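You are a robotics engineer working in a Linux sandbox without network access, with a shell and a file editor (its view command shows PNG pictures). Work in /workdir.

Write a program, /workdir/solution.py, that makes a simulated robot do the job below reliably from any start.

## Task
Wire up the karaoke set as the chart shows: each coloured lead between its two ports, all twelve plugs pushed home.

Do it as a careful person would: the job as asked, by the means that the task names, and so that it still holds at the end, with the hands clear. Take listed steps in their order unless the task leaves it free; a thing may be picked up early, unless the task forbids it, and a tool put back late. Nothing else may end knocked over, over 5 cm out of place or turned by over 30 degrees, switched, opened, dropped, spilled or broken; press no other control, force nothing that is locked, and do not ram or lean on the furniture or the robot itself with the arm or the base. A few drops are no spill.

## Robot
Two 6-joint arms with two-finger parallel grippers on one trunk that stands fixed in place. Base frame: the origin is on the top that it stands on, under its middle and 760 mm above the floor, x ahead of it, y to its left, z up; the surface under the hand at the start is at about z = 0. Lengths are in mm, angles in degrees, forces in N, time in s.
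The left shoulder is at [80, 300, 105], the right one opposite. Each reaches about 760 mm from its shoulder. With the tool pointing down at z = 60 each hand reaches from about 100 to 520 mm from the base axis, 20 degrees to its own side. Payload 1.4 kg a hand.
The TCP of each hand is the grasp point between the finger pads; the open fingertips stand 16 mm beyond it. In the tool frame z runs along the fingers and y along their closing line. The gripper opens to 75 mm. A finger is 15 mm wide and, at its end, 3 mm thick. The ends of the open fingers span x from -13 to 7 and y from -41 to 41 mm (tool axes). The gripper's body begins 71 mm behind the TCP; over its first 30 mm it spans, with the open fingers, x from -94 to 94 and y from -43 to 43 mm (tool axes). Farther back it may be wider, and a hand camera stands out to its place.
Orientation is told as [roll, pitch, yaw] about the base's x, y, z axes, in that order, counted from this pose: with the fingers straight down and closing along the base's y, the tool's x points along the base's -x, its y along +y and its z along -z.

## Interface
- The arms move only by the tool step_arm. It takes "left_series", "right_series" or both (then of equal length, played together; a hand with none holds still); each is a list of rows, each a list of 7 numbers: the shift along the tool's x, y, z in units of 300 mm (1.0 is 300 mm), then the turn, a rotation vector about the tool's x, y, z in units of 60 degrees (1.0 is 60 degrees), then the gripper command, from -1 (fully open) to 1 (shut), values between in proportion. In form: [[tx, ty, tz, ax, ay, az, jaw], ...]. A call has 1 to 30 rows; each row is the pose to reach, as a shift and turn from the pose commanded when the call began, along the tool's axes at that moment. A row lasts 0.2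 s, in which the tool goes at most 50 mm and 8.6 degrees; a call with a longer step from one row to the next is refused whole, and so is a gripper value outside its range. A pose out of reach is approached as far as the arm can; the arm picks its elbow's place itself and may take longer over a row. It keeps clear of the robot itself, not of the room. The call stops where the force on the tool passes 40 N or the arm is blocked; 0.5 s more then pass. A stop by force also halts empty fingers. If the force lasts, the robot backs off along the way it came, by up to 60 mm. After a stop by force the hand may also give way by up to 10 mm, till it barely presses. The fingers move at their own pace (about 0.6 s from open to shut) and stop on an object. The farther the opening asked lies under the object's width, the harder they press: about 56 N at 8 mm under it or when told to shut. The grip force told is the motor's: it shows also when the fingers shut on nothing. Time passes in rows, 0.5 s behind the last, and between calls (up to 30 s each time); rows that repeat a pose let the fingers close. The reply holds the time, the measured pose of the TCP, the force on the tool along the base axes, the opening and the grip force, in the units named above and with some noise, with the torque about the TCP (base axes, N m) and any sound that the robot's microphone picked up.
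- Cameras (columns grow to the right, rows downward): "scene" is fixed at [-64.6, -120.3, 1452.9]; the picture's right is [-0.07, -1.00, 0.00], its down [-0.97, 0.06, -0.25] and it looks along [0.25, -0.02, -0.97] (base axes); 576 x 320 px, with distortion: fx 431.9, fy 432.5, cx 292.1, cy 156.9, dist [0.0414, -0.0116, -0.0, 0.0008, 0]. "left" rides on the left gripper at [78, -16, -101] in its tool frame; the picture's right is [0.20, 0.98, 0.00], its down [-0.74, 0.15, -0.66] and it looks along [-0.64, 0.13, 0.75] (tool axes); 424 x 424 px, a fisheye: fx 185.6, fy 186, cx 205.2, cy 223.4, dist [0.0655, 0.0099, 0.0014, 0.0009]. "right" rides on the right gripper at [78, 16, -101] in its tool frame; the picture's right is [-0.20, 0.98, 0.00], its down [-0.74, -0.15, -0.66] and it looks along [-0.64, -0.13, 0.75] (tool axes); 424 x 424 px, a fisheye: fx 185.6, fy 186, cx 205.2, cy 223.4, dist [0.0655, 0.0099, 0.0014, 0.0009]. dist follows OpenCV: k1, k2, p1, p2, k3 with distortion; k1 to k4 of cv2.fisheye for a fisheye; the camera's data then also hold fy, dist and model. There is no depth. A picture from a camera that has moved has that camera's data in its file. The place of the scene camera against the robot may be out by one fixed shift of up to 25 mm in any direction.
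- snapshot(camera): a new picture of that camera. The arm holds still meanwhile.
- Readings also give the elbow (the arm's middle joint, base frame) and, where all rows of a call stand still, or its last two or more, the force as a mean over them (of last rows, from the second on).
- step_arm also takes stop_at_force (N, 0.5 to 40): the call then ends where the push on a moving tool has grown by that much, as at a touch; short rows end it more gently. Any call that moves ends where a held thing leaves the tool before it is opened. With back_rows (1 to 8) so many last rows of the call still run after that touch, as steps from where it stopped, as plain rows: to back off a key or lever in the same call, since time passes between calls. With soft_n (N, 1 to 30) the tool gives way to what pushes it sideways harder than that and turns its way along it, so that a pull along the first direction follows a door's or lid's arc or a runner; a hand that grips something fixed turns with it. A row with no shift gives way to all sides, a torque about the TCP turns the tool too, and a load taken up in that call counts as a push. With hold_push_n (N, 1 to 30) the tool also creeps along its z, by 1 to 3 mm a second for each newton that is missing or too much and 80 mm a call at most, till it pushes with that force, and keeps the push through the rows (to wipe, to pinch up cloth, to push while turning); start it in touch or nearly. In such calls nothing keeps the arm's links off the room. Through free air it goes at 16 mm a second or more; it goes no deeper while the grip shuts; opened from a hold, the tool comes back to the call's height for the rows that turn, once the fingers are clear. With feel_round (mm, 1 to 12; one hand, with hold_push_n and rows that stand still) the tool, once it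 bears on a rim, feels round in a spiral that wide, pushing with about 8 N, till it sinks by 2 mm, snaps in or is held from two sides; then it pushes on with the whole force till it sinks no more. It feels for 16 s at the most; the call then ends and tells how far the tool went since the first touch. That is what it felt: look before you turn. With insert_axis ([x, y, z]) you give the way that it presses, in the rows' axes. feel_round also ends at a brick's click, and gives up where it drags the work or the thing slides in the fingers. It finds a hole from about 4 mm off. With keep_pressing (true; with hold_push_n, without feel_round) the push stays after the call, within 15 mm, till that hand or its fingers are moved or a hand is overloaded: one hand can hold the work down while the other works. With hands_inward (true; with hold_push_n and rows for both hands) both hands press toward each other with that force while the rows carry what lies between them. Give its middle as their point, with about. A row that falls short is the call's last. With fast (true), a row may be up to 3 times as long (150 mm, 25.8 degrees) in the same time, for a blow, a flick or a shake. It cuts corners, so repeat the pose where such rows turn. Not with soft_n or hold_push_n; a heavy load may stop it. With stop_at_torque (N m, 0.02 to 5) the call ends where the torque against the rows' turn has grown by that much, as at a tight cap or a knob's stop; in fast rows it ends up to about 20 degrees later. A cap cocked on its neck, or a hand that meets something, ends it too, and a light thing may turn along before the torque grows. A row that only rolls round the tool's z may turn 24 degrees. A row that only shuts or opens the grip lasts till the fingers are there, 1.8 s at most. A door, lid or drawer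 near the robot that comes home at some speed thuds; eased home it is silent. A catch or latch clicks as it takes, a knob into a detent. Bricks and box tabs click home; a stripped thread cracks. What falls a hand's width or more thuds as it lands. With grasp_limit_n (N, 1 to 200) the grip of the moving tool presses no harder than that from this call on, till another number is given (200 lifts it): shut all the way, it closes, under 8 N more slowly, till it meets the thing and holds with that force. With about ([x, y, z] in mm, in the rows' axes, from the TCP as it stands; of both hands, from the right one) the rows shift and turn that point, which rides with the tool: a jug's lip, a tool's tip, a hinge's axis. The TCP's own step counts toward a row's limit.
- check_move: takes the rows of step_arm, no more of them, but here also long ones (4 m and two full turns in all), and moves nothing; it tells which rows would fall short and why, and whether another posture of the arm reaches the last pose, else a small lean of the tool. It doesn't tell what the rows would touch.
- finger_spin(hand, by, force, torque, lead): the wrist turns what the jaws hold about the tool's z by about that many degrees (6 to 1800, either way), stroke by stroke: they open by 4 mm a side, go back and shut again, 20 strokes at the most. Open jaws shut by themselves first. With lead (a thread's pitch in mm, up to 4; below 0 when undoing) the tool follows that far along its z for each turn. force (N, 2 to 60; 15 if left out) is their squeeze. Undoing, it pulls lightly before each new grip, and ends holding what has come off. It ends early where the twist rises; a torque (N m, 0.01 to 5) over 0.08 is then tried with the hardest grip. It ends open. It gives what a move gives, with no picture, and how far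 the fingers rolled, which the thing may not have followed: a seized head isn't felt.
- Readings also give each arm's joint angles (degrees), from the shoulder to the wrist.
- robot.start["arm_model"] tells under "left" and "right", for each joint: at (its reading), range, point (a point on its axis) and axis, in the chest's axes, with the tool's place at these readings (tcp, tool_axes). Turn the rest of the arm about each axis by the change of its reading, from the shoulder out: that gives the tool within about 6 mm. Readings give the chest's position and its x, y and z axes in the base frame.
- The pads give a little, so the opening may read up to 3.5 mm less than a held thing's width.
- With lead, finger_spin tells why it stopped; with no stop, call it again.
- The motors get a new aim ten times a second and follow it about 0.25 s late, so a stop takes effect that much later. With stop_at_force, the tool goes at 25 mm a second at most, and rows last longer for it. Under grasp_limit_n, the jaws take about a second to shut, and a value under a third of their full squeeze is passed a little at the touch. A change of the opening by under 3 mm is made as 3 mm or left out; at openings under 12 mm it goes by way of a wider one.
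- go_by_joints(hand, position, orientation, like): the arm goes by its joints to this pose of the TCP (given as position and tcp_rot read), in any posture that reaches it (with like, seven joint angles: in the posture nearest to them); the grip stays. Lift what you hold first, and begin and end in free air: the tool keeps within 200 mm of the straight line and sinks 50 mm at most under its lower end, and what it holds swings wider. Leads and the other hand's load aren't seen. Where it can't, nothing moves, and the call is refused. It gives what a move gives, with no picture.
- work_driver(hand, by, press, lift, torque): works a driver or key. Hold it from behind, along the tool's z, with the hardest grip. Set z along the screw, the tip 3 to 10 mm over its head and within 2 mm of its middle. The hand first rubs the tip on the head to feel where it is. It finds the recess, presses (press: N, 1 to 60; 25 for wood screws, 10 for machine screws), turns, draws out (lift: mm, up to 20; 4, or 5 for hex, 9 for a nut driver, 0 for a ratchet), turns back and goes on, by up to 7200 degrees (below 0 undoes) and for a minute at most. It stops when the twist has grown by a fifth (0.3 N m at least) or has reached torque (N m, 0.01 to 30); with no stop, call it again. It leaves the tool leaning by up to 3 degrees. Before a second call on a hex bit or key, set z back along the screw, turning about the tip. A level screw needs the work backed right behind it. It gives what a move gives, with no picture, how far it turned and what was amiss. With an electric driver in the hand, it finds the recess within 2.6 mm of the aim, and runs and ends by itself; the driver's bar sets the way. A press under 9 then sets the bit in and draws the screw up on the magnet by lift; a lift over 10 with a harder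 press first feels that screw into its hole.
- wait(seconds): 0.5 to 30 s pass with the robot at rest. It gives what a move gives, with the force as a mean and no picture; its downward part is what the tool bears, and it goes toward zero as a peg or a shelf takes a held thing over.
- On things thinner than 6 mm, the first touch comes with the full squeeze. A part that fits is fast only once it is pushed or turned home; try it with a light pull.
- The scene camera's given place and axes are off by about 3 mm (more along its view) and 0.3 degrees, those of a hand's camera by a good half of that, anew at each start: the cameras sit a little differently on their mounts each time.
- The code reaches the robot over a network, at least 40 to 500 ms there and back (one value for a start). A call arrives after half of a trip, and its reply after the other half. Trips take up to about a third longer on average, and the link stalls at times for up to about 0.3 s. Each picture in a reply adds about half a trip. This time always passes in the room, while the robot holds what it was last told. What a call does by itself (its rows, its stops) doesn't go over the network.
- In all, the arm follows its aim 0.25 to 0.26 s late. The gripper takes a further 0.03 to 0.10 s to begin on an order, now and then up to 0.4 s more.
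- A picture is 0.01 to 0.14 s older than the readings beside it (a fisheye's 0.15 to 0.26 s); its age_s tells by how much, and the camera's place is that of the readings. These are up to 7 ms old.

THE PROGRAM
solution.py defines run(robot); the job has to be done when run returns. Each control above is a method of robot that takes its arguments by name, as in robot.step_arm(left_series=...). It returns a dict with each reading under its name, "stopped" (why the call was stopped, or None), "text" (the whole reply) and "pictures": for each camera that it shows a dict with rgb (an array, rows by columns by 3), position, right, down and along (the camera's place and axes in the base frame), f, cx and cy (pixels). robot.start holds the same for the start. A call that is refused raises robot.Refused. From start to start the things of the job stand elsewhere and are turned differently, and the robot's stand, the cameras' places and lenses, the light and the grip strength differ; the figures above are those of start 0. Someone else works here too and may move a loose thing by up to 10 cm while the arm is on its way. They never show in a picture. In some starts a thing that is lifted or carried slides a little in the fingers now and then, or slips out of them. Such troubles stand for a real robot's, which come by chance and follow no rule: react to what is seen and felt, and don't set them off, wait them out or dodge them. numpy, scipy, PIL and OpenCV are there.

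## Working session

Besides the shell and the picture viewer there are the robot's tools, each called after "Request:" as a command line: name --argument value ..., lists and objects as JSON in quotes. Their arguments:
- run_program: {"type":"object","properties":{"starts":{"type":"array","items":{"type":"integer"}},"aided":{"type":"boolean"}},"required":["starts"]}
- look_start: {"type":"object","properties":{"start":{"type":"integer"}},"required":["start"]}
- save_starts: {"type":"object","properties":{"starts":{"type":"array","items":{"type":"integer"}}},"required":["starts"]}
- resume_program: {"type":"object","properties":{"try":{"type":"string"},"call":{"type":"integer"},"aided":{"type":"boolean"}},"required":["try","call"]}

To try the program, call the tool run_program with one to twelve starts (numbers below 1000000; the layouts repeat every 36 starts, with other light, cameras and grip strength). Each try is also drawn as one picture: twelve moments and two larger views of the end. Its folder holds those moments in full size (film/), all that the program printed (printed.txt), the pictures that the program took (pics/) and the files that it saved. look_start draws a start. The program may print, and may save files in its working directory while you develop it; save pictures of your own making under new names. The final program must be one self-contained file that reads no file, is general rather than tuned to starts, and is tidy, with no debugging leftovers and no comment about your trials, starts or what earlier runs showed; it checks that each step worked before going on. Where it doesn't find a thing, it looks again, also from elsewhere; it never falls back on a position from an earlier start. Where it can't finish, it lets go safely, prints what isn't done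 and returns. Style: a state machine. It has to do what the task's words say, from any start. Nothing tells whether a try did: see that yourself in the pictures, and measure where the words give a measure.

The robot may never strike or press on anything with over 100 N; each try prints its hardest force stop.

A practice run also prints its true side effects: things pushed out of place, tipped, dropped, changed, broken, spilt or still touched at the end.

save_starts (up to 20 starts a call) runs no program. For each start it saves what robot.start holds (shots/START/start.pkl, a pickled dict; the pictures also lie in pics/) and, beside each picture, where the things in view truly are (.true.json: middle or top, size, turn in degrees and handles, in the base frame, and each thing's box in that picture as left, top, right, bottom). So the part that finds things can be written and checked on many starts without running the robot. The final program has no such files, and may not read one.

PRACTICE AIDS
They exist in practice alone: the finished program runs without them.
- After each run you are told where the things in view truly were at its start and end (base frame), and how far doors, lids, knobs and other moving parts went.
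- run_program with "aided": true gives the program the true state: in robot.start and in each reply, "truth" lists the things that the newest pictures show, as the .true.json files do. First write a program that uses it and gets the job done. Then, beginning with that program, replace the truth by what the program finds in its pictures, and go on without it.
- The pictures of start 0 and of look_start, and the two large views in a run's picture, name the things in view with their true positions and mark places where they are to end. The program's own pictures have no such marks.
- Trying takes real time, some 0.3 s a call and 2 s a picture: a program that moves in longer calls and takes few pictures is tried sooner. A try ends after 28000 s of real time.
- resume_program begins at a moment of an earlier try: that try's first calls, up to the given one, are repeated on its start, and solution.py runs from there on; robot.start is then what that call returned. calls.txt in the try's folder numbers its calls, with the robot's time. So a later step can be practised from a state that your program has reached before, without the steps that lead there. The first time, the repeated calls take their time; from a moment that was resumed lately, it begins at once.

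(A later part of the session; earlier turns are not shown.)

```bash
cd /workdir && cat src/30_faces.py
```

```text
# ---------------------------------------------------------------- the boxes

# Capitals as pen strokes, 69 high: the width of each and its lines as x, y, x, y, ...
GLYPHS = {
    " ": (28, []),
    "1": (56, [[11, 52, 30, 65, 30, 5], [12, 5, 47, 5]]),
    "2": (56, [[10, 54, 18, 64, 37, 64, 44, 55, 42, 43, 10, 12, 10, 5, 46, 5]]),
    "A": (72, [[9, 0, 33, 69, 39, 69, 63, 0], [20, 23, 52, 23]]),
    "B": (72, [[46, 36, 61, 28, 61, 13, 48, 6, 14, 6, 14, 63, 46, 63, 57, 57, 57, 44, 46, 36, 14, 36]]),
    "C": (72, [[60, 52, 51, 62, 30, 64, 15, 54, 11, 35, 15, 15, 30, 5, 51, 6, 62, 18]]),
    "E": (67, [[58, 6, 14, 6, 14, 63, 56, 63], [14, 35, 53, 35]]),
    "F": (61, [[14, 0, 14, 63, 52, 63], [14, 32, 51, 32]]),
    "G": (78, [[62, 53, 53, 63, 30, 64, 15, 54, 11, 35, 15, 15, 30, 5, 52, 5, 66, 13, 66, 31, 45, 31]]),
    "H": (72, [[14, 0, 14, 69], [58, 0, 58, 69], [14, 35, 58, 35]]),
    "I": (28, [[14, 0, 14, 69]]),
    "L": (61, [[14, 69, 14, 6, 53, 6]]),
    "M": (83, [[13, 0, 13, 69, 19, 69, 42, 2, 64, 69, 70, 69, 70, 0]]),
    "N": (72, [[13, 0, 13, 69, 17, 69, 55, 0, 59, 0, 59, 69]]),
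    "O": (78, [[48, 64, 30, 64, 15, 54, 11, 35, 15, 15, 30, 5, 48, 5, 63, 15, 67, 35, 63, 54, 48, 64]]),
    "R": (72, [[14, 0, 14, 63, 48, 63, 60, 56, 60, 40, 48, 32, 14, 32], [42, 32, 62, 0]]),
    "S": (67, [[54, 54, 46, 64, 22, 64, 13, 55, 15, 43, 52, 28, 56, 16, 46, 5, 20, 5, 10, 16]]),
    "T": (61, [[7, 63, 54, 63], [30, 63, 30, 0]]),
    "U": (72, [[13, 69, 13, 20, 22, 6, 48, 6, 58, 20, 58, 69]]),
    "X": (67, [[9, 0, 57, 69], [58, 0, 10, 69]]),
}
PORT_HEIGHT = 30.0
ART_SCALE = 2
ART_MARGIN = 20


def lettering(text):
    """The text in white on black, capitals 69 pixels high, the first row at the foot."""
    image = np.zeros((70, sum(GLYPHS[letter][0] for letter in text)), np.uint8)
    left = 0
    for letter in text:
        width, strokes = GLYPHS[letter]
        cv2.polylines(image, [np.int32(stroke).reshape(-1, 2) + [left, 0] for stroke in strokes], False, 255, 13)
        left += width
    return np.float32(image) / 255


class Panel:
    """What the front of a box looks like, in mm: a to the right and b up from the middle of its row of ports."""

    def __init__(self, half_width, foot, top, depth, ports, words, tones, cone=None):
        self.half_width, self.foot, self.top, self.depth = half_width, foot, top, depth
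        self.ports, self.tones = {label: a for label, (a, _) in ports.items()}, tones
        self.pitch = np.diff(list(self.ports.values()))[:1]  # the step from port to port, if there are several
        self.corner = np.array([-round(half_width), round(foot)]) - ART_MARGIN
        size = (np.array([round(half_width), round(top)]) + ART_MARGIN - self.corner) * ART_SCALE + 1
        self.grid = np.dstack(np.meshgrid(*map(np.arange, size))) / ART_SCALE + self.corner
        self.art = np.ones(size[::-1], np.float32)
        self.patches, self.edges = [], []
        for a, bore in ports.values():
            self._paint_disc((a, 0), 9, tones["socket"])
            self._paint_disc((a, 0), bore + 1.4, tones["ring"])
            self._paint_disc((a, 0), bore, tones["socket"] * 0.7)
            self.patches.append(((a, 0), (11, 11)))
        self.title = [self._paint_word(*word) for word in words][0]
        for a in np.linspace(12 - half_width, half_width - 12, round(half_width / 10)):
            self.edges += [((a, foot), (0, -1)), ((a, top), (0, 1))]
        for b in np.linspace(foot + 12, top - 12, round((top - foot) / 20)):
            self.edges += [((-half_width, b), (-1, 0)), ((half_width, b), (1, 0))]
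        if cone:
            b, radius = cone
            self._paint_disc((0, b), radius, tones["cone"])
            for angle in np.radians(np.arange(0, 360, 30)):
                self.patches.append(((radius * math.cos(angle), b + radius * math.sin(angle)), (7, 7)))

    def _paint_disc(self, centre, radius, tone):
        inside = (radius - np.linalg.norm(self.grid - centre, axis=2)) * ART_SCALE + 0.5
        self.art += np.float32(np.clip(inside, 0, 1) * (tone - self.art))

    def _paint_word(self, text, a, b, height):
        image, scale = np.pad(lettering(text), 20), 69 / height
        place = (self.grid - (a, b)) * scale + (np.array(image.shape[::-1]) - 1) / 2
        ink = cv2.remap(cv2.GaussianBlur(image, (0, 0), 0.2 * scale), np.float32(place), None, cv2.INTER_LINEAR)
        self.art += ink * (self.tones["ink"] - self.art)
        width = (image.shape[1] - 40) / scale
        count = math.ceil(width / 24)
        for piece in range(count):
            self.patches.append(((a + width * ((piece + 0.5) / count - 0.5), b), (width / count / 2 + 2, height / 2 + 2)))
        return self.window((a, b), (max(width / 2 + 3, 24), height / 2 + 2))

    def window(self, centre, half):
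        """The slice of the art round a place."""
        low, high = (np.round((np.array(centre) + side * np.array(half) - self.corner) * ART_SCALE).astype(int)
                     for side in (-1, 1))
        return np.s_[low[1]:high[1] + 1, low[0]:high[0] + 1]


LARGE_BORE, SMALL_BORE = 3.3, 1.8
LIGHT_PANEL = {"ink": 0.2, "socket": 0.15, "ring": 0.55}
GREY_PANEL = {"ink": 2.7, "socket": 0.45, "ring": 1.15}
DARK_PANEL = {"ink": 3.5, "socket": 0.7, "ring": 1.6, "cone": 0.6}


def source_panel(title, labels, bore):
    words = [(title, -0.25, 32.2, 10.55), (labels[0], -30.25, 17, 9), (labels[1], 29.75, 17, 9)]
    return Panel(74.3, -24.5, 44.4, 130, {labels[0]: (-30, bore), labels[1]: (30, bore)}, words, GREY_PANEL)


def speaker_panel(title):
    words = [(title, -0.25, 131.7, 10.6), ("IN", -0.25, 17, 8.8)]
    return Panel(54.2, -24.6, 144.6, 120, {"IN": (0, LARGE_BORE)}, words, DARK_PANEL, cone=(75, 44.5))


def mixer_panel():
    ports = {"OUT L": (-100, LARGE_BORE), "MIC 1": (-60, LARGE_BORE), "MIC 2": (-20, LARGE_BORE),
             "MUSIC L": (20, SMALL_BORE), "MUSIC R": (60, SMALL_BORE), "OUT R": (100, LARGE_BORE)}
    heights = {"OUT": 8.0, "MIC": 8.55, "MUSIC": 5.8}
    words = [(label, a - 0.25, 16.8, heights[label.split()[0]]) for label, (a, _) in ports.items()]
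    return Panel(123.5, -23.5, 63.5, 110, ports, [("ECHO MIXER", -0.25, 51.7, 10.5)] + words, LIGHT_PANEL)


PANELS = {"MIXER": mixer_panel(), "LEFT": speaker_panel("LEFT"), "RIGHT": speaker_panel("RIGHT"),
          "MICS": source_panel("MICS", "AB", LARGE_BORE), "MUSIC": source_panel("MUSIC", "LR", SMALL_BORE)}


class Box:
    """A box. The pose is the middle of its row of ports and three angles: roll, pitch and the yaw of the way in."""

    def __init__(self, name, place, yaw, spread=(15, 15, 2, 1.5, 1.5, 5)):
        self.name, self.panel = name, PANELS[name]
        self.pose = np.array([*place[:2], PORT_HEIGHT, 0, 0, yaw], float)
        self.covariance = np.diag(spread) ** 2.0
        self.seen_from = None
        self.share = 0.0  # how much of the print in plain view was found in the last picture

    @staticmethod
    def frame(pose):
        """The front's origin and its axes to the right, up and inward."""
        inward, left, up = Rotation.from_euler("xyz", pose[3:], degrees=True).as_matrix().T
        return pose[:3], -left, up, inward

    @property
    def yaw(self):
        return self.pose[5]

    @property
    def inward(self):
        return self.frame(self.pose)[3]

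    def place(self, ab):
        origin, right, up, _ = self.frame(self.pose)
        ab = np.asarray(ab, float)
        return origin + ab[..., :1] * right + ab[..., 1:] * up

    def port(self, label):
        return self.place([self.panel.ports[label], 0])

    def corners(self):
        panel = self.panel
        front = self.place(list(product((-panel.half_width, panel.half_width), (panel.foot, panel.top))))
        return np.vstack([front, front + panel.depth * self.inward])

    def track(self, view, reach, others=()):
        """Corrects the pose by a new picture, looking up to reach mm off. Tells whether the front was seen."""
        trial = copy.copy(self)
        moved = 0 if self.seen_from is None else np.linalg.norm(view.eye - self.seen_from)
        covariance = self.covariance + np.diag([0.7 + 0.04 * moved] * 3 + [0.3 + 0.012 * moved] * 3) ** 2
        stiffness = np.linalg.cholesky(np.linalg.inv(covariance)).T
        blind = view.hidden | cv2.dilate(np.uint8(view.colour > 0), disc(2))
        for other in others:
            corners = other.corners()
            depth = (corners - self.pose[:3]) @ self.inward
            if depth.min() < -5:
                view.cover(blind, corners - np.maximum(depth, 0)[:, None] * self.inward)
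        for radius in [r for r in (16, 8) if r < 2 * reach] + [4, 2.5]:
            marks, score, share = trial._marks(view, blind, radius)
            if len(marks) < 4 or (score < 0.6 and (radius > 4 or self.seen_from is None)):
                return False
            places, rays, weights = map(np.array, zip(*marks))

            def misfit(pose):
                origin, right, up, inward = self.frame(pose)
                hits = view.eye - origin + rays * ((origin - view.eye) @ inward / (rays @ inward))[:, None]
                return np.sum((hits @ np.array([right, up]).T - places) * weights, axis=1)

            trial.pose, trial.covariance, rest = robust_fit(misfit, lambda pose: stiffness @ (pose - self.pose), trial.pose)
        if np.mean(np.abs(rest) < 3) < 0.6:
            return False
        self.pose, self.covariance, self.seen_from, self.share = trial.pose, trial.covariance, view.eye, share
        return True

    def is_in_plain_view(self, view):
        sight = self.pose[:3] - view.eye
        hidden = view.sample(view.hidden, view.project(self.place(self.panel.grid[::20, ::20])))
        return np.linalg.norm(sight) < 330 and unit(sight) @ self.inward > 0.6 and hidden.mean() < 0.3

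    def title_likeness(self, view):
        """How well the title reads as this box's, from -1 to 1."""
        panel = self.panel
        places = panel.grid[panel.title]
        pixels = view.project(self.place(places))
        clear = view.sample(view.hidden, pixels) == 0
        if clear.mean() < 0.7:
            return 0.0
        art = cv2.GaussianBlur(panel.art, (0, 0), 0.7 * self._grain(view, places.mean(axis=(0, 1))) * ART_SCALE)[panel.title]
        image = view.sample(view.grey, pixels)
        parts = [part / (cv2.blur(part, (41, 81)) + 1e-3) for part in (art, image)]
        return np.corrcoef(*[(part - part.mean(axis=1, keepdims=True))[clear] for part in parts])[0, 1]

    def _marks(self, view, blind, radius):
        """Finds print and edges near where they are expected.

        Each mark is a place on the panel, the ray that shows it and the direction and weight in which it counts."""
        panel = self.panel
        pixels = view.project(self.place(panel.grid))
        image, clear = view.sample(view.grey, pixels), view.sample(blind, pixels) == 0
        found, score, plain = [], 0.0, []
        for centre, half in panel.patches:
            grain = self._grain(view, centre)
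            match = self._match_patch(image, clear, centre, half, radius, grain)
            if grain < 2.5 and clear[panel.window(centre, half)].mean() > 0.8:
                plain.append(bool(match) and np.linalg.norm(match[1]) < 1.5)
            if match:
                likeness, shift, directions = match
                found += [(centre, shift, direction) for direction in directions]
                score += likeness ** 2 * len(directions) / 2
        for centre, outward in panel.edges:
            if radius <= (4 if outward == (0, -1) else 8):
                shift = self._match_edge(view, image, clear, centre, np.array(outward), radius)
                if shift is not None:
                    found.append((centre, shift, 0.6 * np.array(outward)))
        return [(centre, unit(self.place(centre + shift) - view.eye),
                 direction / math.hypot(0.12, 0.15 * self._grain(view, centre)))
                for centre, shift, direction in found], score, sum(plain) / (len(plain) + 1)

    def _grain(self, view, place):
        """How many mm of the panel one pixel covers."""
        sight = self.place(place) - view.eye
        return np.linalg.norm(sight) / view.focal[0] / math.sqrt(max(unit(sight) @ self.inward, 0.01))

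    def _match_patch(self, image, clear, centre, half, radius, grain):
        panel = self.panel
        window, margin = panel.window(centre, half), round(radius * ART_SCALE)
        around = tuple(slice(part.start - margin, part.stop + margin) for part in window)
        if grain > 3.2 or clear[window].mean() < 0.25:
            return None
        art = cv2.GaussianBlur(panel.art[around], (0, 0), 0.7 * grain * ART_SCALE)
        middle = np.s_[margin:-margin, margin:-margin]
        if radius > 4:
            scores = cv2.matchTemplate(image[around], art[middle], cv2.TM_CCOEFF_NORMED)
        else:
            scores = cv2.matchTemplate(art, image[window], cv2.TM_CCOEFF_NORMED, mask=np.uint8(clear[window]))[::-1, ::-1]
        scores = np.where(np.abs(scores) <= 1, scores, 0)
        steps = np.arange(-margin, margin + 1) / margin
        row, column = np.unravel_index(np.argmax(scores - 0.05 * np.add.outer(steps ** 2, steps ** 2)), scores.shape)
        if not (0 < row < 2 * margin and 0 < column < 2 * margin) or scores[row, column] < 0.7:
            return None
        near = scores[row - 1:row + 2, column - 1:column + 2]
        slope = np.array([near[1, 2] - near[1, 0], near[2, 1] - near[0, 1]]) / 2
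        twist = (near[0, 0] + near[2, 2] - near[0, 2] - near[2, 0]) / 4
        bend = -np.array([[near[1, 0] + near[1, 2] - 2 * near[1, 1], twist], [twist, near[0, 1] + near[2, 1] - 2 * near[1, 1]]])
        sharpness, axes = np.linalg.eigh(bend)
        firm = [(value, axis) for value, axis in zip(sharpness, axes.T) if value > max(0.15 * sharpness[1], 1e-4)]
        fine = sum(axis * np.clip(slope @ axis / value, -1, 1) for value, axis in firm)
        trust = math.sqrt(clear[window].mean()) * min(1.0, 0.35 / math.sqrt(1.001 - near[1, 1] ** 2))
        return near[1, 1], (np.array([column, row]) - margin + fine) / ART_SCALE, [trust * axis for _, axis in firm]

    def _match_edge(self, view, image, clear, centre, outward, radius):
        """The shift to the first step in brightness on the way out; those beyond it belong to other things."""
        _, right, up, inward = self.frame(self.pose)
        sight, grain = view.eye - self.place(centre), self._grain(view, centre)
        wall = self.panel.depth * (sight @ (outward[0] * right + outward[1] * up)) / (self.panel.depth - sight @ inward)
        window = self.panel.window(centre, np.where(outward == 0, 7, radius + 1.5))
        if grain > 3.2 or not clear[window].all() or 0 < wall < radius + 3:
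            return None
        profile = image[window].mean(axis=abs(outward[1]))[::outward.sum()]
        step = np.gradient(cv2.GaussianBlur(profile[None], (0, 0), 1.0)[0]) * ART_SCALE * grain
        step = -step if self.panel.tones["ink"] < 1 else np.abs(step)
        peaks = [at for at in range(2, len(step) - 2) if step[at] >= max(5, 0.2 * step.max(), step[at - 1], step[at + 1])]
        if not peaks or step[:2].max() > 0.6 * step[peaks[0]]:
            return None
        best = peaks[0]
        return self.panel.grid[window].mean(axis=(0, 1)) - centre + outward * (
            best + peak_offset(*step[best - 1:best + 2]) - (len(step) - 1) / 2) / ART_SCALE


def fit_box(guess, view, others=()):
    """The box as a picture shows it near a guess, or None. A row of like ports also fits one port off, so that is tried too."""
    def merit(box):
        return box.share + box.title_likeness(view) - np.linalg.norm(box.pose[:2] - guess.pose[:2]) / 200

    fits = []
    for reach, aside in product((8, 16), (0, *guess.panel.pitch, *-guess.panel.pitch)):
        box = copy.copy(guess)
        box.pose = np.append(guess.place([aside, 0]), guess.pose[3:])
        if box.track(view, reach, others):
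            fits.append(box)
            if merit(box) > 1.2:
                break
    return max(fits, key=merit, default=None)


def fine_detail(image):
    """What is left of a picture of 2 mm a pixel without its grain and its shading."""
    return cv2.GaussianBlur(image, (0, 0), 1.3) - cv2.GaussianBlur(image, (0, 0), 4)


def find_boxes(view, names):
    """Searches a picture for the fronts of boxes that stand on the table and face the robot."""
    patterns, hits = {}, {name: [] for name in names}
    for name in names:
        panel = PANELS[name]
        half = np.array([panel.half_width, (panel.top - panel.foot) / 2]) - 5
        window = panel.window((0, (panel.top + panel.foot) / 2), half)
        thinned = np.s_[::2 * ART_SCALE, ::2 * ART_SCALE]
        patterns[name] = (fine_detail(cv2.blur(panel.art, (3, 3))[window][thinned]), panel.grid[window][0, 0])
    a, b = np.meshgrid(np.arange(-320, 321, 2.0), np.arange(-42, 165, 2.0))
    shade = np.log(view.grey.clip(0) + 25)
    blind = view.hidden | cv2.dilate(np.uint8(view.colour > 0), disc(1))
    for yaw, distance in product(range(-24, 25, 8), np.geomspace(150, 400, 26)):
        plane = Box(names[0], view.eye + distance * heading(yaw), yaw)
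        coarse = view.project(plane.place(np.dstack([a, b])[::4, ::4]))
        pixels = view.sample(np.float32(coarse), np.dstack([a - a[0, 0], b - b[0, 0]]) / 8)
        detail = fine_detail(view.sample(shade, pixels)) * (cv2.dilate(view.sample(blind, pixels), disc(4)) == 0)
        for name, (pattern, corner) in patterns.items():
            strip = detail[:len(pattern) + 22]
            power = cv2.matchTemplate(strip ** 2, np.ones_like(pattern), cv2.TM_CCORR) + 2e-4 * pattern.size
            scores = cv2.matchTemplate(strip, pattern, cv2.TM_CCORR) / np.sqrt(power * np.sum(pattern ** 2))
            row, column = np.unravel_index(scores.argmax(), scores.shape)
            hits[name].append((scores.max(), yaw, list(plane.place([a[row, column], b[row, column]] - corner)[:2])))
    found = []
    for name in names:
        tried = []
        for score, yaw, place in sorted(hits[name], reverse=True):
            if score < 0.3 or len(tried) == 3:
                break
            if all(math.dist(place, other) > 30 for other in tried):
                tried.append(place)
                box = fit_box(Box(name, place, yaw, spread=(30, 30, 10, 3, 3, 10)), view)
                if box and (box.title_likeness(view) > 0.75 or (name == "MIXER" and box.share > 0.8)):
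                    found.append(box)
                    break
    return [box for box in found if not any(
        np.linalg.norm(other.pose[:3] - box.pose[:3]) < 60 and other.title_likeness(view) > box.title_likeness(view)
        for other in found)]
```

```bash
cd /workdir && cat src/40_plugs.py src/50_arm.py
```

```text
# ---------------------------------------------------------------- the plugs

BODY_LENGTH, BOOT_LENGTH = 32.0, 10.0
SMALL_PLUGS = ("purple", "red")
EDGE_BIAS = -0.3  # pixels by which a plug's outline shows beyond its true one
DROOP = 0.8  # degrees by which a plug's tip sinks once it hangs in the fingers
HAND_FRAME = tool_axes(45, 0)


class Plug:
    """A plug. The pose is the middle of its coloured body, then its pitch and yaw."""

    def __init__(self, colour, pose):
        self.colour, self.label = colour, COLOURS.index(colour) + 1
        self.radius, self.pin = (6.0, 14.0) if colour in SMALL_PLUGS else (7.5, 30.0)
        self.pose = np.array(pose, float)
        self.covariance = np.diag([20.0, 20, 1.5, 1.5, 10]) ** 2
        self.seen_from = None

    @staticmethod
    def direction(pose):
        return heading(pose[4]) * math.cos(math.radians(pose[3])) + UP * math.sin(math.radians(pose[3]))

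    @property
    def middle(self):
        return self.pose[:3]

    @property
    def yaw(self):
        return self.pose[4]

    @property
    def dip(self):
        """How far the plug surely points downward, as it does where its cord lies on another."""
        return max(-self.pose[3] - 1, 0)

    @property
    def axis(self):
        return self.direction(self.pose)

    @property
    def tip(self):
        return self.middle + self.axis * (BODY_LENGTH / 2 + self.pin)

    def sample(self, view, image, along, across):
        """What an image holds on a grid that lies through the plug's axis and faces the camera."""
        axis = self.axis
        aside = unit(np.cross(axis, self.middle - view.eye))
        grid = self.middle + np.array(along)[:, None, None] * axis + np.array(across)[:, None] * aside
        return view.sample(image, view.project(grid))

    def likeness(self, view):
        """How well the body matches the picture, from 0 to 1."""
        def share(along, across):
            return np.mean(self.sample(view, view.colour, along, across) == self.label)

        body = share([-13, -6, 0, 6, 13], self.radius * np.array([-0.6, 0, 0.6]))
        beside = share([-10, -3, 3, 10], [-self.radius - 3, self.radius + 3])
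        return body * (1 - 0.7 * beside) * (1 - 0.5 * share([-23, 23], [-3, 3]))

    def forwardness(self, view):
        """Above 0 if the black boot and the coloured cord are at the rear, below 0 if the pin is."""
        vivid = self._vividness(view)

        def rearness(way):
            cord = self.sample(view, vivid, way * np.arange(29, 40, 2), np.arange(-4, 5)).max(axis=1).mean()
            boot = self.sample(view, view.grey, way * np.arange(20, 25), [-1, 0, 1]).mean()
            return cord - boot / TABLE_TONE.mean()

        return rearness(-1) - rearness(1)

    def track(self, view, reach, least_share=0.42):
        """Corrects the pose by the body's outline, looking up to reach pixels off. Tells whether enough of it shows."""
        stiffness = np.linalg.cholesky(np.linalg.inv(self.covariance + self._drift(view))).T
        pose = self.pose
        for radius in (reach, 3, 2):
            along, offsets, tangents = self._outline(view, pose)
            if len(along) < 10:
                return False

            def outline(at):
                return at[:3] + along[:, None] * self.direction(at) + offsets

            pixels = view.project(outline(pose))
            normals = unit((view.project(outline(pose) + 0.1 * tangents) - pixels)[:, ::-1] * [1, -1])
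            normals *= np.sign(np.sum(normals * (view.project(outline(pose) + 0.1 * offsets) - pixels), axis=1))[:, None]
            shifts = self._edges(view, pixels, normals, radius)
            found = ~np.isnan(shifts)
            if found.sum() < max(8, 0.4 * len(found)):
                return False

            def misfit(at):
                return (np.sum((view.project(outline(at)) - pixels) * normals, axis=1) + at[5] - shifts)[found] / 0.3

            def prior(at):
                return np.append(stiffness @ (at[:5] - self.pose), (at[5] - EDGE_BIAS) / 0.2)

            fit, spread, rest = robust_fit(misfit, prior, np.append(pose, 0))
            pose = fit[:5]
        if np.sum(np.abs(rest) < 2.5) < least_share * len(found):
            return False
        self.pose, self.covariance, self.seen_from = pose, spread[:5, :5], view.eye
        return True

    def colour_end(self, view, starts, way, steps):
        """How far along a way from some points the plug's colour fades most steeply, and how steeply."""
        pixels = view.project(np.array(starts)[:, None] + steps[:, None] * way)
        fading = -np.gradient(view.sample(self._vividness(view), pixels).mean(axis=0), steps)
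        peaks = [at for at in range(1, len(steps) - 1) if fading[at - 1] < fading[at] >= fading[at + 1]]
        if not peaks:
            return 0.0, 0.0
        best = max(peaks, key=lambda at: fading[at])
        return steps[best] + (steps[1] - steps[0]) * peak_offset(*fading[best - 1:best + 2]), fading[best]

    def _drift(self, view):
        """How much less certain the pose has become since the last picture."""
        moved = 0 if self.seen_from is None else np.linalg.norm(view.eye - self.seen_from)
        return np.diag([0.3 + 0.015 * moved] * 3 + [0.2 + 0.005 * moved] * 2) ** 2

    def _vividness(self, view):
        """How much of the plug's colour each pixel has: 0 where it is grey, about 1 on the plug."""
        colours = self.sample(view, view.rgb, np.arange(-15, 16, 3), np.arange(-8, 9)).reshape(-1, 3)
        labels = self.sample(view, view.colour, np.arange(-15, 16, 3), np.arange(-8, 9)).ravel()
        colour = np.average(colours, axis=0, weights=(labels == self.label) + 1e-6)
        tint = colour - colour.mean()
        return view.rgb @ np.float32(tint / (tint @ tint + 1e-3))

    def _rim(self, view, pose, points):
        """Takes points as (along the axis, angle from the camera's side, whether on a straight edge).

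        Gives how far along the axis they lie, how far off it, and which way the outline runs there."""
        axis = self.direction(pose)
        aside = unit(np.cross(axis, view.eye - pose[:3]))
        along, angle, straight = (np.array(column)[:, None] for column in zip(*points))
        offsets = self.radius * (np.cos(angle) * np.cross(aside, axis) + np.sin(angle) * aside)
        return along[:, 0], offsets, np.where(straight, axis, np.cross(axis, unit(offsets)))

    def _outline(self, view, pose):
        """The part of the body's silhouette that is in sight, as _rim gives it."""
        axis, sight = self.direction(pose), view.eye - pose[:3]
        height = np.linalg.norm(np.cross(axis, sight))
        limb = math.acos(min(1.0, self.radius / height))
        points = []
        for end in (-BODY_LENGTH / 2, BODY_LENGTH / 2):
            faces_eye = (sight @ axis - end) * end > 0
            points += [(end, angle, False) for angle in np.radians(np.arange(-172.5, 180, 15))
                       if (abs(angle) > limb) == faces_eye]
        count = int(10 * height / np.linalg.norm(sight))
        points += [(at, angle, True) for at in np.linspace(-16, 16, count + 2)[1:-1] for angle in (-limb, limb)]
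        along, offsets, tangents = self._rim(view, pose, points)
        places = pose[:3] + along[:, None] * axis + offsets
        boot = pose[:3] - (BODY_LENGTH / 2 + np.linspace(0, BOOT_LENGTH, 6))[:, None] * axis - view.eye
        keep = (view.sample(view.hidden, view.project(places)[None])[0] == 0) & (
            np.linalg.norm(np.cross(unit(places - view.eye)[:, None], boot), axis=2).min(axis=1) > 4.5)
        return along[keep], offsets[keep], tangents[keep]

    def _edges(self, view, pixels, normals, radius):
        """How far along each normal the plug's colour ends, or nan."""
        shifts = np.full(len(pixels), np.nan)
        steps = np.arange(-radius - 2, radius + 2.1, 0.25)
        places = pixels[:, None] + steps[:, None] * normals[:, None]
        inside = view.sample(view.colour, places) == self.label
        change = np.gradient(view.sample(view.rgb, places), axis=1)
        sharpness = np.linalg.norm(change - 0.7 * change.mean(axis=2, keepdims=True), axis=2)
        for index, (flags, profile) in enumerate(zip(inside, sharpness)):
            ends = [at for at in range(7, len(steps) - 8) if flags[at - 5:at + 1].all() and not flags[at + 1:at + 6].any()]
            if ends:
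                end = min(ends, key=lambda at: abs(steps[at]))
                best = end - 6 + int(np.argmax(profile[end - 6:end + 7]))
                if abs(best - end) < 6:
                    shifts[index] = steps[best] + 0.25 * peak_offset(*profile[best - 1:best + 2])
        return shifts


class HeldPlug(Plug):
    """A plug between the fingers, posed as if the tool stood at the origin with the axes HAND_FRAME.

    The camera sees its rear face and, just above that, the top of its front end."""

    def __init__(self, plug, position, axes, aside):
        swing = HAND_FRAME @ axes.T
        x, _, z = swing @ (plug.middle - position)
        pitch = math.degrees(math.asin((swing @ heading(plug.yaw))[2])) - plug.dip - DROOP
        super().__init__(plug.colour, [x, aside, z, pitch, 0])
        self.sightings = 0

    @property
    def rear(self):
        return self.middle - self.axis * BODY_LENGTH / 2

    def in_room(self, point, position, axes):
        return position + axes @ HAND_FRAME.T @ point

    def tool_pose(self, tip, way, roll):
        """The tool's pose that puts the plug's tip at a place and its axis along a level way, rolled about that."""
        axes = turn(roll * way) @ turn([0, 0, yaw_of(way)]) @ turn([0, self.pose[3], 0]) @ turn([0, 0, -self.yaw]) @ HAND_FRAME
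        return tip - self.in_room(self.tip, 0, axes), axes

    def track(self, view, reach, least_share=0.42):
        """Finds the rear face, up to reach mm off, and the pitch from how high the front end shows above it."""
        view = copy.copy(view)
        view.shift(np.zeros(3), HAND_FRAME)
        before, self.covariance, self.seen_from = self.pose, np.diag([0.0, 3, 3, 0, 0]) ** 2, None
        shifts = np.array(list(product([0], *[np.arange(-reach, reach + 0.1, 0.5)] * 2)))
        vivid, ring = self._vividness(view), self._outline(view, before)[1]
        labels = view.sample(view.colour, view.project(self.rear + np.array([0.6 * ring, 0.8 * ring])))
        if np.mean((labels > 0) & (labels != self.label)) > 0.3:
            return False
        inner, outer = (view.sample(vivid, view.project(self.rear + shifts[:, None] + ring * (1 + margin / self.radius)))
                        for margin in (-0.7, 0.7))
        self.pose = before + [*shifts[np.clip(inner - outer, 0, 0.3).sum(axis=1).argmax()], 0, 0]
        if not super().track(view, 2, least_share):
            self.pose = before
            return False
        rear = self.rear
        sight = rear + self.radius * UP - view.eye
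        starts = [rear + [BODY_LENGTH, aside, self.radius] for aside in (-1.5, 0, 1.5)]
        rise, sharpness = self.colour_end(view, starts, UP, np.arange(BODY_LENGTH * sight[2] / sight[0] + 2, 5, 0.25))
        if sharpness > 0.2:
            self.sightings += 1
            pitch = math.degrees((rise + EDGE_BIAS) / BODY_LENGTH)
            self.pose[3] += (pitch - self.pose[3]) / min(self.sightings + 2, 4)
            self.pose[:3] = rear + self.axis * BODY_LENGTH / 2
        return True

    def _drift(self, view):
        return 1e-4 * np.eye(5)

    def _outline(self, view, pose):
        return self._rim(view, pose, [(-BODY_LENGTH / 2, angle, False) for angle in np.radians(np.arange(-142.5, 150, 15))])

    def _edges(self, view, pixels, normals, radius):
        """Where along each normal the tint fades most steeply, or nan."""
        steps = np.arange(-radius - 0.5, radius + 0.6, 0.25)
        vivid = view.sample(self._vividness(view), pixels[:, None] + steps[:, None] * normals[:, None])
        shifts = np.full(len(pixels), np.nan)
        for index, fading in enumerate(-4 * np.gradient(vivid, axis=1)):
            best = int(np.argmax(fading))
            if 0 < best < len(steps) - 1 and fading[best] > 0.08:
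                shifts[index] = steps[best] + 0.25 * peak_offset(*fading[best - 1:best + 2])
        return shifts


def find_plugs(view, colours=COLOURS):
    """The plugs that lie on the table in a picture."""
    plugs = []
    for colour in colours:
        model = Plug(colour, np.zeros(5))
        mask = np.uint8((view.colour == model.label) & (view.hidden == 0))
        inset = cv2.distanceTransform(cv2.morphologyEx(mask, cv2.MORPH_CLOSE, disc(1)), cv2.DIST_L2, 5)
        rows, columns = np.nonzero(inset > 1.5)
        rays = view.ray(np.column_stack([columns, rows]))
        ranges = (model.radius - view.eye[2]) / np.minimum(rays[:, 2], -1e-3)
        thick = (ranges < 400) & ((inset[rows, columns] - 0.3) * ranges / view.focal[0] > 0.6 * model.radius)
        cores = np.zeros_like(mask)
        cores[rows[thick], columns[thick]] = 1
        count, pieces = cv2.connectedComponents(cv2.dilate(cores, disc(1)))
        for piece in range(1, count):
            chosen = thick & (pieces[rows, columns] == piece)
            middle = view.eye + np.mean(rays[chosen] * ranges[chosen, None], axis=0)
            trials = [Plug(colour, [*(middle + shift * heading(yaw)), 0, yaw])
                      for yaw in range(-80, 91, 10) for shift in (0, -4, 4, -8, 8)]
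            plug = max(trials, key=lambda trial: trial.likeness(view))
            if plug.likeness(view) < 0.5 or not plug.track(view, 4, least_share=0.68) or plug.likeness(view) < 0.65:
                continue
            if plug.sample(view, view.hidden, [-30, 0, 30], [0]).any():
                continue
            if plug.forwardness(view) < 0:
                plug.pose[3:] = -plug.pose[3], plug.yaw - math.copysign(180, plug.yaw)
            if all(np.linalg.norm(plug.middle - other.middle) > 12 for other in plugs):
                plugs.append(plug)
    return plugs


# ---------------------------------------------------------------- the arms

DRIVEN_JOINTS = [0, 1, 3, 4, 5, 6]
JOINT_STIFFNESS = np.array([80.0, 80, 80, 10, 10, 10])  # N m per radian
DEAD_BAND = np.array([0.15, 0.33, -0.32, 0.55, 0.27, 0.2])  # degrees that friction lets each joint trail
WIGGLE = [4 * DEAD_BAND * (-1) ** row * (1 - row / 12) for row in range(12)] + [0 * DEAD_BAND] * 3
USUAL_ERRORS = np.array([0, 0.5, -1.1, 1.6, 0, 0, -1, 0, 0, 0])  # see Chain.corrected
ERROR_SPREAD = np.array([0.3, 0.4, 0.6, 3, 2, 3, 0.3, 2, 2, 2])
FREE_RADIUS = 275.0  # from here outward a hand is clear of its own shoulder
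FULL_OPENING = 75.0
MOST_ROWS = 30


class Trouble(Exception):
    """A step did not work out."""


class Chain:
    """An arm's kinematics in the base frame."""

    def __init__(self, model, chest_position, chest_axes):
        def pick(name):
            return np.array(model[name], float)[DRIVEN_JOINTS]

        chest_axes = np.array(chest_axes, float)
        self.rest, self.limits = pick("at"), pick("range")
        self.pivots, self.hinges = pick("point") @ chest_axes + chest_position, unit(pick("axis") @ chest_axes)
        self.position = np.array(model["tcp"]) @ chest_axes + chest_position
        self.axes = Rotation.from_matrix((np.array(model["tool_axes"]) @ chest_axes).T).as_matrix()

    def corrected(self, errors):
        """The chain as it truly is, given how far each joint, the hand's pitch and its place at rest are off."""
        chain = copy.copy(self)
        chain.rest, chain.axes = self.rest - errors[:6], self.axes @ turn([0, errors[6], 0])
        shift = self.position + errors[7:] - chain.forward(self.rest)[0]
        chain.pivots, chain.position = self.pivots + shift, self.position + shift
        return chain

    def forward(self, joints):
        """The tool's position and axes, and the Jacobian in metres and radians."""
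        rotation, shift, hinges, pivots = np.eye(3), np.zeros(3), [], []
        for hinge, pivot, angle in zip(self.hinges, self.pivots, np.radians(joints - self.rest)):
            hinges.append(rotation @ hinge)
            pivots.append(rotation @ pivot + shift)
            rotation = rotation @ cv2.Rodrigues(hinge * angle)[0]
            shift = pivots[-1] - rotation @ pivot
        position = rotation @ self.position + shift
        return position, rotation @ self.axes, np.hstack([np.cross(hinges, position - pivots) / 1000, hinges]).T

    def solve(self, position, axes, joints):
        """The joint angles for a pose that lie nearest to the given ones, or None."""
        for _ in range(30):
            reached, turned, jacobian = self.forward(joints)
            miss = np.concatenate([(position - reached) / 1000, np.radians(turn_of(axes @ turned.T))])
            if np.linalg.norm(miss) < 1e-5:
                return joints
            step = np.degrees(np.linalg.lstsq(jacobian, miss, rcond=1e-4)[0])
            joints = joints + step * min(1.0, 25 / np.abs(step).max())
        return None

    def give(self, joints, force, point):
        """How far the aim has to lie beyond the joints for the tool to exert a force at a point."""
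        position, _, jacobian = self.forward(joints)
        return np.degrees(jacobian.T @ np.concatenate([force, np.cross(point - position, force) / 1000]) / JOINT_STIFFNESS)


class Arm:
    """One arm. Its joints are soft, so it keeps apart where it is and where it has been told to be (its aim)."""

    def __init__(self, robot, side):
        self.robot, self.side, self.jaw, self.snaps = robot, side, -1.0, 0
        self.outward = 1 if side == "left" else -1
        self.grip_middle = 0.0  # how far aside its camera shows a plug that lies midway between the fingers
        self.as_read = Chain(robot.start["arm_model"][side], robot.start["chest position"], robot.start["chest axes"])
        self.chain = self.as_read.corrected(USUAL_ERRORS)
        self._read(robot.start)
        self._start_afresh()

    @property
    def position(self):
        return self.chain.forward(self.joints)[0]

    @property
    def axes(self):
        return self.chain.forward(self.joints)[1]

    def _start_afresh(self):
        """Notes that the aim is where the arm is, and that the sag under the aim is yet to be measured."""
        self.aim, self.sag, self.sag_aim = self.joints, np.zeros(6), np.zeros(6)

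    def _read(self, reply):
        side = self.side
        position = np.array(reply[side + "_position"], float)
        axes = Rotation.from_euler("xyz", reply[side + "_tcp_rot"], degrees=True).as_matrix() @ TOOL_DOWN
        self.joints = self.as_read.solve(position, axes, np.array(reply[side + "_joint angles"])[DRIVEN_JOINTS])
        self.opening = reply[side + "_width"]
        self.snaps += "snap" in str(reply.get("heard"))

    def _series(self, aims):
        position, axes, _ = self.as_read.forward(self.aim)
        return {self.side + "_series": [
            [*map(float, (there - position) @ axes / 300), *map(float, turn_of(axes.T @ turned) / 60), self.jaw]
            for there, turned, _ in map(self.as_read.forward, aims)]}

    def follow(self, aims):
        """Plays joint aims, one a row."""
        for first in range(0, len(aims), MOST_ROWS):
            part = aims[first:first + MOST_ROWS]
            reply = self.robot.step_arm(**self._series(part))
            self._read(reply)
            self.aim = part[-1]
            if reply["stopped"] or "out of reach" in reply["text"]:
                self._start_afresh()
                raise Trouble(f"the {self.side} arm was stopped: {reply['stopped'] or 'out of reach'}")

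    def _line(self, start, end, pace):
        """Joint aims along a straight line of the tool, pace mm apart."""
        (here, axes, _), (there, turned, _) = self.chain.forward(start), self.chain.forward(end)
        swing = turn_of(turned @ axes.T)
        count = max(1, math.ceil(np.linalg.norm(there - here) / pace), math.ceil(np.linalg.norm(swing) / 7.8))
        aims = [start]
        for share in np.arange(1, count + 1) / count:
            aims.append(self._solve(here + share * (there - here), turn(share * swing) @ axes, aims[-1]))
        return aims[1:]

    def _solve(self, position, axes, near):
        joints = self.chain.solve(position, axes, near)
        if joints is None or np.any(joints < self.chain.limits[:, 0] + 1) or np.any(joints > self.chain.limits[:, 1] - 1):
            raise Trouble(f"the {self.side} arm cannot reach {np.round(position)}")
        return joints

    def _aims(self, poses):
        joints, aims = self.joints, []
        for position, axes in poses:
            joints = self._solve(position, axes, joints)
            aims.append(joints + self.sag)
        return aims

    def _path(self, poses, pace):
        aims = [self.aim]
        for aim in self._aims(poses):
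            if np.abs(aim - aims[-1]).max() > 1e-3:
                aims += self._line(aims[-1], aim, pace) + [aim]
        return aims

    def can_follow(self, *poses):
        try:
            self._path(poses, 30)
            return "fall short" not in self.robot.check_move(**self._series(self._aims(poses)))["text"]
        except (Trouble, self.robot.Refused):
            return False

    def can_take(self, *poses):
        """Tells whether poses are in reach with some room to spare, coming by way of the free space round the shoulder."""
        lead_in = []
        for position, axes in ((self.position, self.axes), poses[0]):
            outward = (position - self.chain.pivots[0]) * [1, 1, 0]
            lead_in.append((position + max(FREE_RADIUS - np.linalg.norm(outward), 0) * unit(outward), axes))
        return self.can_follow(*lead_in, *[(position - [10, 0, 0], axes) for position, axes in poses])

    def move(self, *poses, pace=30, exact=False):
        """Goes through poses in free air. To end exactly, a dying wiggle frees the joints from their friction."""
        aims = self._path(poses, pace)
        self.follow(aims[1:] + [aims[-1] + wiggle for wiggle in (WIGGLE if exact else WIGGLE[-1:])])
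        if exact:
            news = min(1.0, 0.5 + np.linalg.norm(self.aim - self.sag_aim) / 20)
            self.sag, self.sag_aim = self.sag + news * (self.aim - self.joints - self.sag), self.aim

    def press(self, poses, force, point, wiggle=False):
        """Makes for nearby poses, one after the other, and exerts a force at a point once it is there."""
        aims = [self.aim]
        for aim in self._aims(poses):
            aims += self._line(aims[-1], aim + self.chain.give(aim - self.sag, force, point), 8 if wiggle else 30)
        self.follow(aims[1:] + [aims[-1] + offset for offset in (WIGGLE if wiggle else WIGGLE[-2:])])

    def grip(self, opening):
        self.jaw = float(np.clip(1 - 2 * opening / FULL_OPENING, -1, 1))
        self.follow([self.aim])

    def look(self):
        picture = self.robot.snapshot(camera=self.side)["pictures"][self.side]
        view = View(picture, *self.as_read.forward(self.joints)[:2], self.opening)
        view.shift(self.position, self.axes)
        view.arm, view.joints = self, self.joints
        return view


def calibrate(arms, sightings):
    """Corrects the arms' chains from (view, box) pairs: a box stands level and in one place, however it is seen.

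    Returns the boxes by name."""
    firsts = {box.name: box.pose[[0, 1, 5]] for _, box in sightings}
    weights = [np.linalg.inv(np.linalg.cholesky(2 * box.covariance + np.diag([0.8] * 3 + [0.3, 0.5, 0.3]) ** 2))
               for _, box in sightings]
    usual, spread = np.tile(USUAL_ERRORS, len(arms)), np.tile(ERROR_SPREAD, len(arms))

    def places(x):
        return dict(zip(firsts, x[len(usual):].reshape(-1, 3)))

    def misfit(x):
        for arm, errors in zip(arms, np.split(x[:len(usual)], len(arms))):
            arm.chain = arm.as_read.corrected(errors)
        misses = []
        for (view, box), weight in zip(sightings, weights):
            position, axes, _ = view.arm.chain.forward(view.joints)
            back, (*place, yaw) = view.tool_axes @ axes.T, places(x)[box.name]
            origin = view.tool_position + back @ ([*place, PORT_HEIGHT] - position)
            angles = Rotation.from_matrix(back @ turn([0, 0, yaw])).as_euler("xyz", degrees=True)
            misses.append(weight @ (box.pose - [*origin, *angles]))
        return np.concatenate(misses)

    fit, _, _ = robust_fit(misfit, lambda x: (x[:len(usual)] - usual) / spread, np.concatenate([usual, *firsts.values()]))
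    return {name: Box(name, place, place[2]) for name, place in places(fit).items()}
```

```bash
cd /workdir && cat src/60_room.py
```

```text
# ---------------------------------------------------------------- keeping clear

TRAVEL_HEIGHTS = (65, 100, 135, 175, 215)
TRAVEL_MARGIN = 12.0
CORD_MARGIN, PLUG_SPACING = 24.0, 38.0  # how far from a cord, and from the next plug, a plug is easy to take
LANE = 300.0  # an x at which a hand can pass between the robot's trunk and the boxes


def cuboid(low, high):
    """Points on the faces of a cuboid."""
    grid = np.array(list(product(*[np.linspace(a, b, math.ceil((b - a) / 14) + 1) for a, b in zip(low, high)])))
    return grid[np.any((grid == low) | (grid == high), axis=1)]


FINGER = np.unique(np.vstack([between(part, 3) for part in FINGER_PARTS]), axis=0)
HAND_BODY = np.vstack([cuboid((-94, -43, -100), (2, 43, -56)), cuboid((-74, -35, -135), (-14, 35, -100)),
                       cuboid((-138, -35, -270), (-10, 35, -130))])
CAMERA_BODY = cuboid((-17, -17, -17), (17, 17, 17)) @ turn([0, -40, 0]).T + [78, 0, -101]


def hand_shape(arm, opening, held=None):
    """Points on a hand and on the plug that it holds, in the tool's frame."""
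    finger = FINGER + [0, opening / 2, 0]
    parts = [finger, finger * [1, -1, 1], HAND_BODY, CAMERA_BODY - [0, 16 * arm.outward, 0]]
    if held:
        parts.append(np.linspace(held.middle, held.tip, 6) @ HAND_FRAME)
    return np.vstack(parts)


class Block:
    """An upright cuboid that the hands keep clear of."""

    def __init__(self, middle, yaw, size):
        self.middle, self.axes, self.half = middle, turn([0, 0, yaw]), np.array(size) / 2

    @classmethod
    def of_box(cls, box):
        panel = box.panel
        middle = box.pose[:3] * [1, 1, 0] + heading(box.yaw) * panel.depth / 2
        return cls(middle, box.yaw, [panel.depth, 2 * panel.half_width, 2 * (PORT_HEIGHT + panel.top)])

    @classmethod
    def of_plug(cls, plug):
        middle = plug.middle - plug.axis * BOOT_LENGTH / 2
        return cls(middle, plug.yaw, [BODY_LENGTH + BOOT_LENGTH, 2 * plug.radius, 2 * plug.radius])

    def distance(self, points):
        outside = np.abs((points - self.middle) @ self.axes) - self.half
        return np.min(np.linalg.norm(np.maximum(outside, 0), axis=1) + np.minimum(outside.max(axis=1), 0))


TABLE = Block(np.zeros(3), 0, [3000, 3000, 10])  # with the cords that lie on it


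def clearance(shape, poses, blocks):
    """How near a shape comes to any block in any of the poses."""
    return min([block.distance(position + shape @ axes.T) for position, axes in poses for block in blocks
                if np.linalg.norm(block.middle - position) < np.linalg.norm(block.half) + 200], default=100.0)


def routes(start, goal):
    """Ways between two poses, the shortest first: up, across and down, by way of the lane or not."""
    def turning_point(pose, height, by_lane):
        position, axes = pose
        ahead = unit(np.cross(axes[:, 1], UP))
        back = (position[0] - LANE) * ahead[0] if by_lane else 0
        return position - back * ahead + max(height - position[2], 0) * UP, axes

    def length(route):
        return np.linalg.norm(np.diff([position for position, _ in route], axis=0), axis=1).sum()

    ways = [[start, turning_point(start, height, first), turning_point(goal, height, second), goal]
            for height, first, second in product(TRAVEL_HEIGHTS, (False, True), (False, True))]
    return [way for _, way in sorted({round(length(way), 3): way for way in ways}.items())]


def route_margin(shape, route, blocks):
    """By how much a route keeps clearer of the blocks than it has to. Near its ends it may come as close as they are."""
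    ends = [(pose[0], clearance(shape, [pose], blocks)) for pose in (route[0], route[-1])]
    margin = math.inf
    for (here, axes), (there, turned) in zip(route, route[1:]):
        swing = turn_of(turned @ axes.T)
        for share in np.linspace(0, 1, 2 + int(np.linalg.norm(there - here) / 15 + np.linalg.norm(swing) / 6)):
            position = here + share * (there - here)
            needed = min([TRAVEL_MARGIN] + [room - 2 + 0.03 * np.linalg.norm(position - end) for end, room in ends])
            margin = min(margin, clearance(shape, [(position, turn(share * swing) @ axes)], blocks) - needed)
            if margin < -TRAVEL_MARGIN:
                return margin
    return margin


def grasp_pose(plug, tilt, behind):
    """The tool's pose with the fingertips level with the plug's underside, so far behind the middle of its body."""
    axes = tool_axes(tilt, plug.yaw)
    pad = axes @ [-2, 0, 11] * [1, 1, 0]
    lowest = np.min(FINGER[FINGER[:, 1] == 0] @ axes[2])
    return plug.middle - behind * heading(plug.yaw) - pad - (plug.radius + lowest) * UP, axes


def raised(pose, height):
    """A pose shifted upward, or the way that is upward to the hand if that is rolled."""
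    position, axes = pose
    return position + height * unit(UP - axes[2, 1] * axes[:, 1]), axes


def rolled(pose, plug, roll):
    """A pose turned about a plug's axis."""
    swing = turn(roll * plug.axis)
    return plug.middle + swing @ (pose[0] - plug.middle), swing @ pose[1]


def cord_line(plug, length):
    """Where a plug and the first stretch of its cord lie, seen from above."""
    return [plug.middle[:2], (plug.middle - length * heading(plug.yaw))[:2]]


def intrusion(other, plug, target, margin=CORD_MARGIN):
    """How far the cord would come within a margin round another plug if plug were taken to target; 0 if not at all."""
    def distance(corners):
        hull = cv2.convexHull(np.float32(corners))
        return min(-cv2.pointPolygonTest(hull, tuple(map(float, point)), True) for point in cord_line(other, 25))

    present = cord_line(plug, 120)
    return max(min(margin, distance(present) - 4) - distance(present + cord_line(target, 90)), 0)


def clutter(view, plug, along, across):
    """The share of the table round a plug that other leads cover or that a picture does not show."""
    grid = np.array(list(product(np.arange(*along, 2.0), np.arange(-across, across + 1, 2.0), [2.0])))
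    pixels = view.project(plug.middle * [1, 1, 0] + grid @ turn([0, 0, plug.yaw]).T)[None]
    colours = view.sample(view.colour, pixels)
    return np.mean((view.sample(view.hidden, pixels) > 0) + (colours > 0) * np.where(colours == plug.label, 0.3, 1))
```

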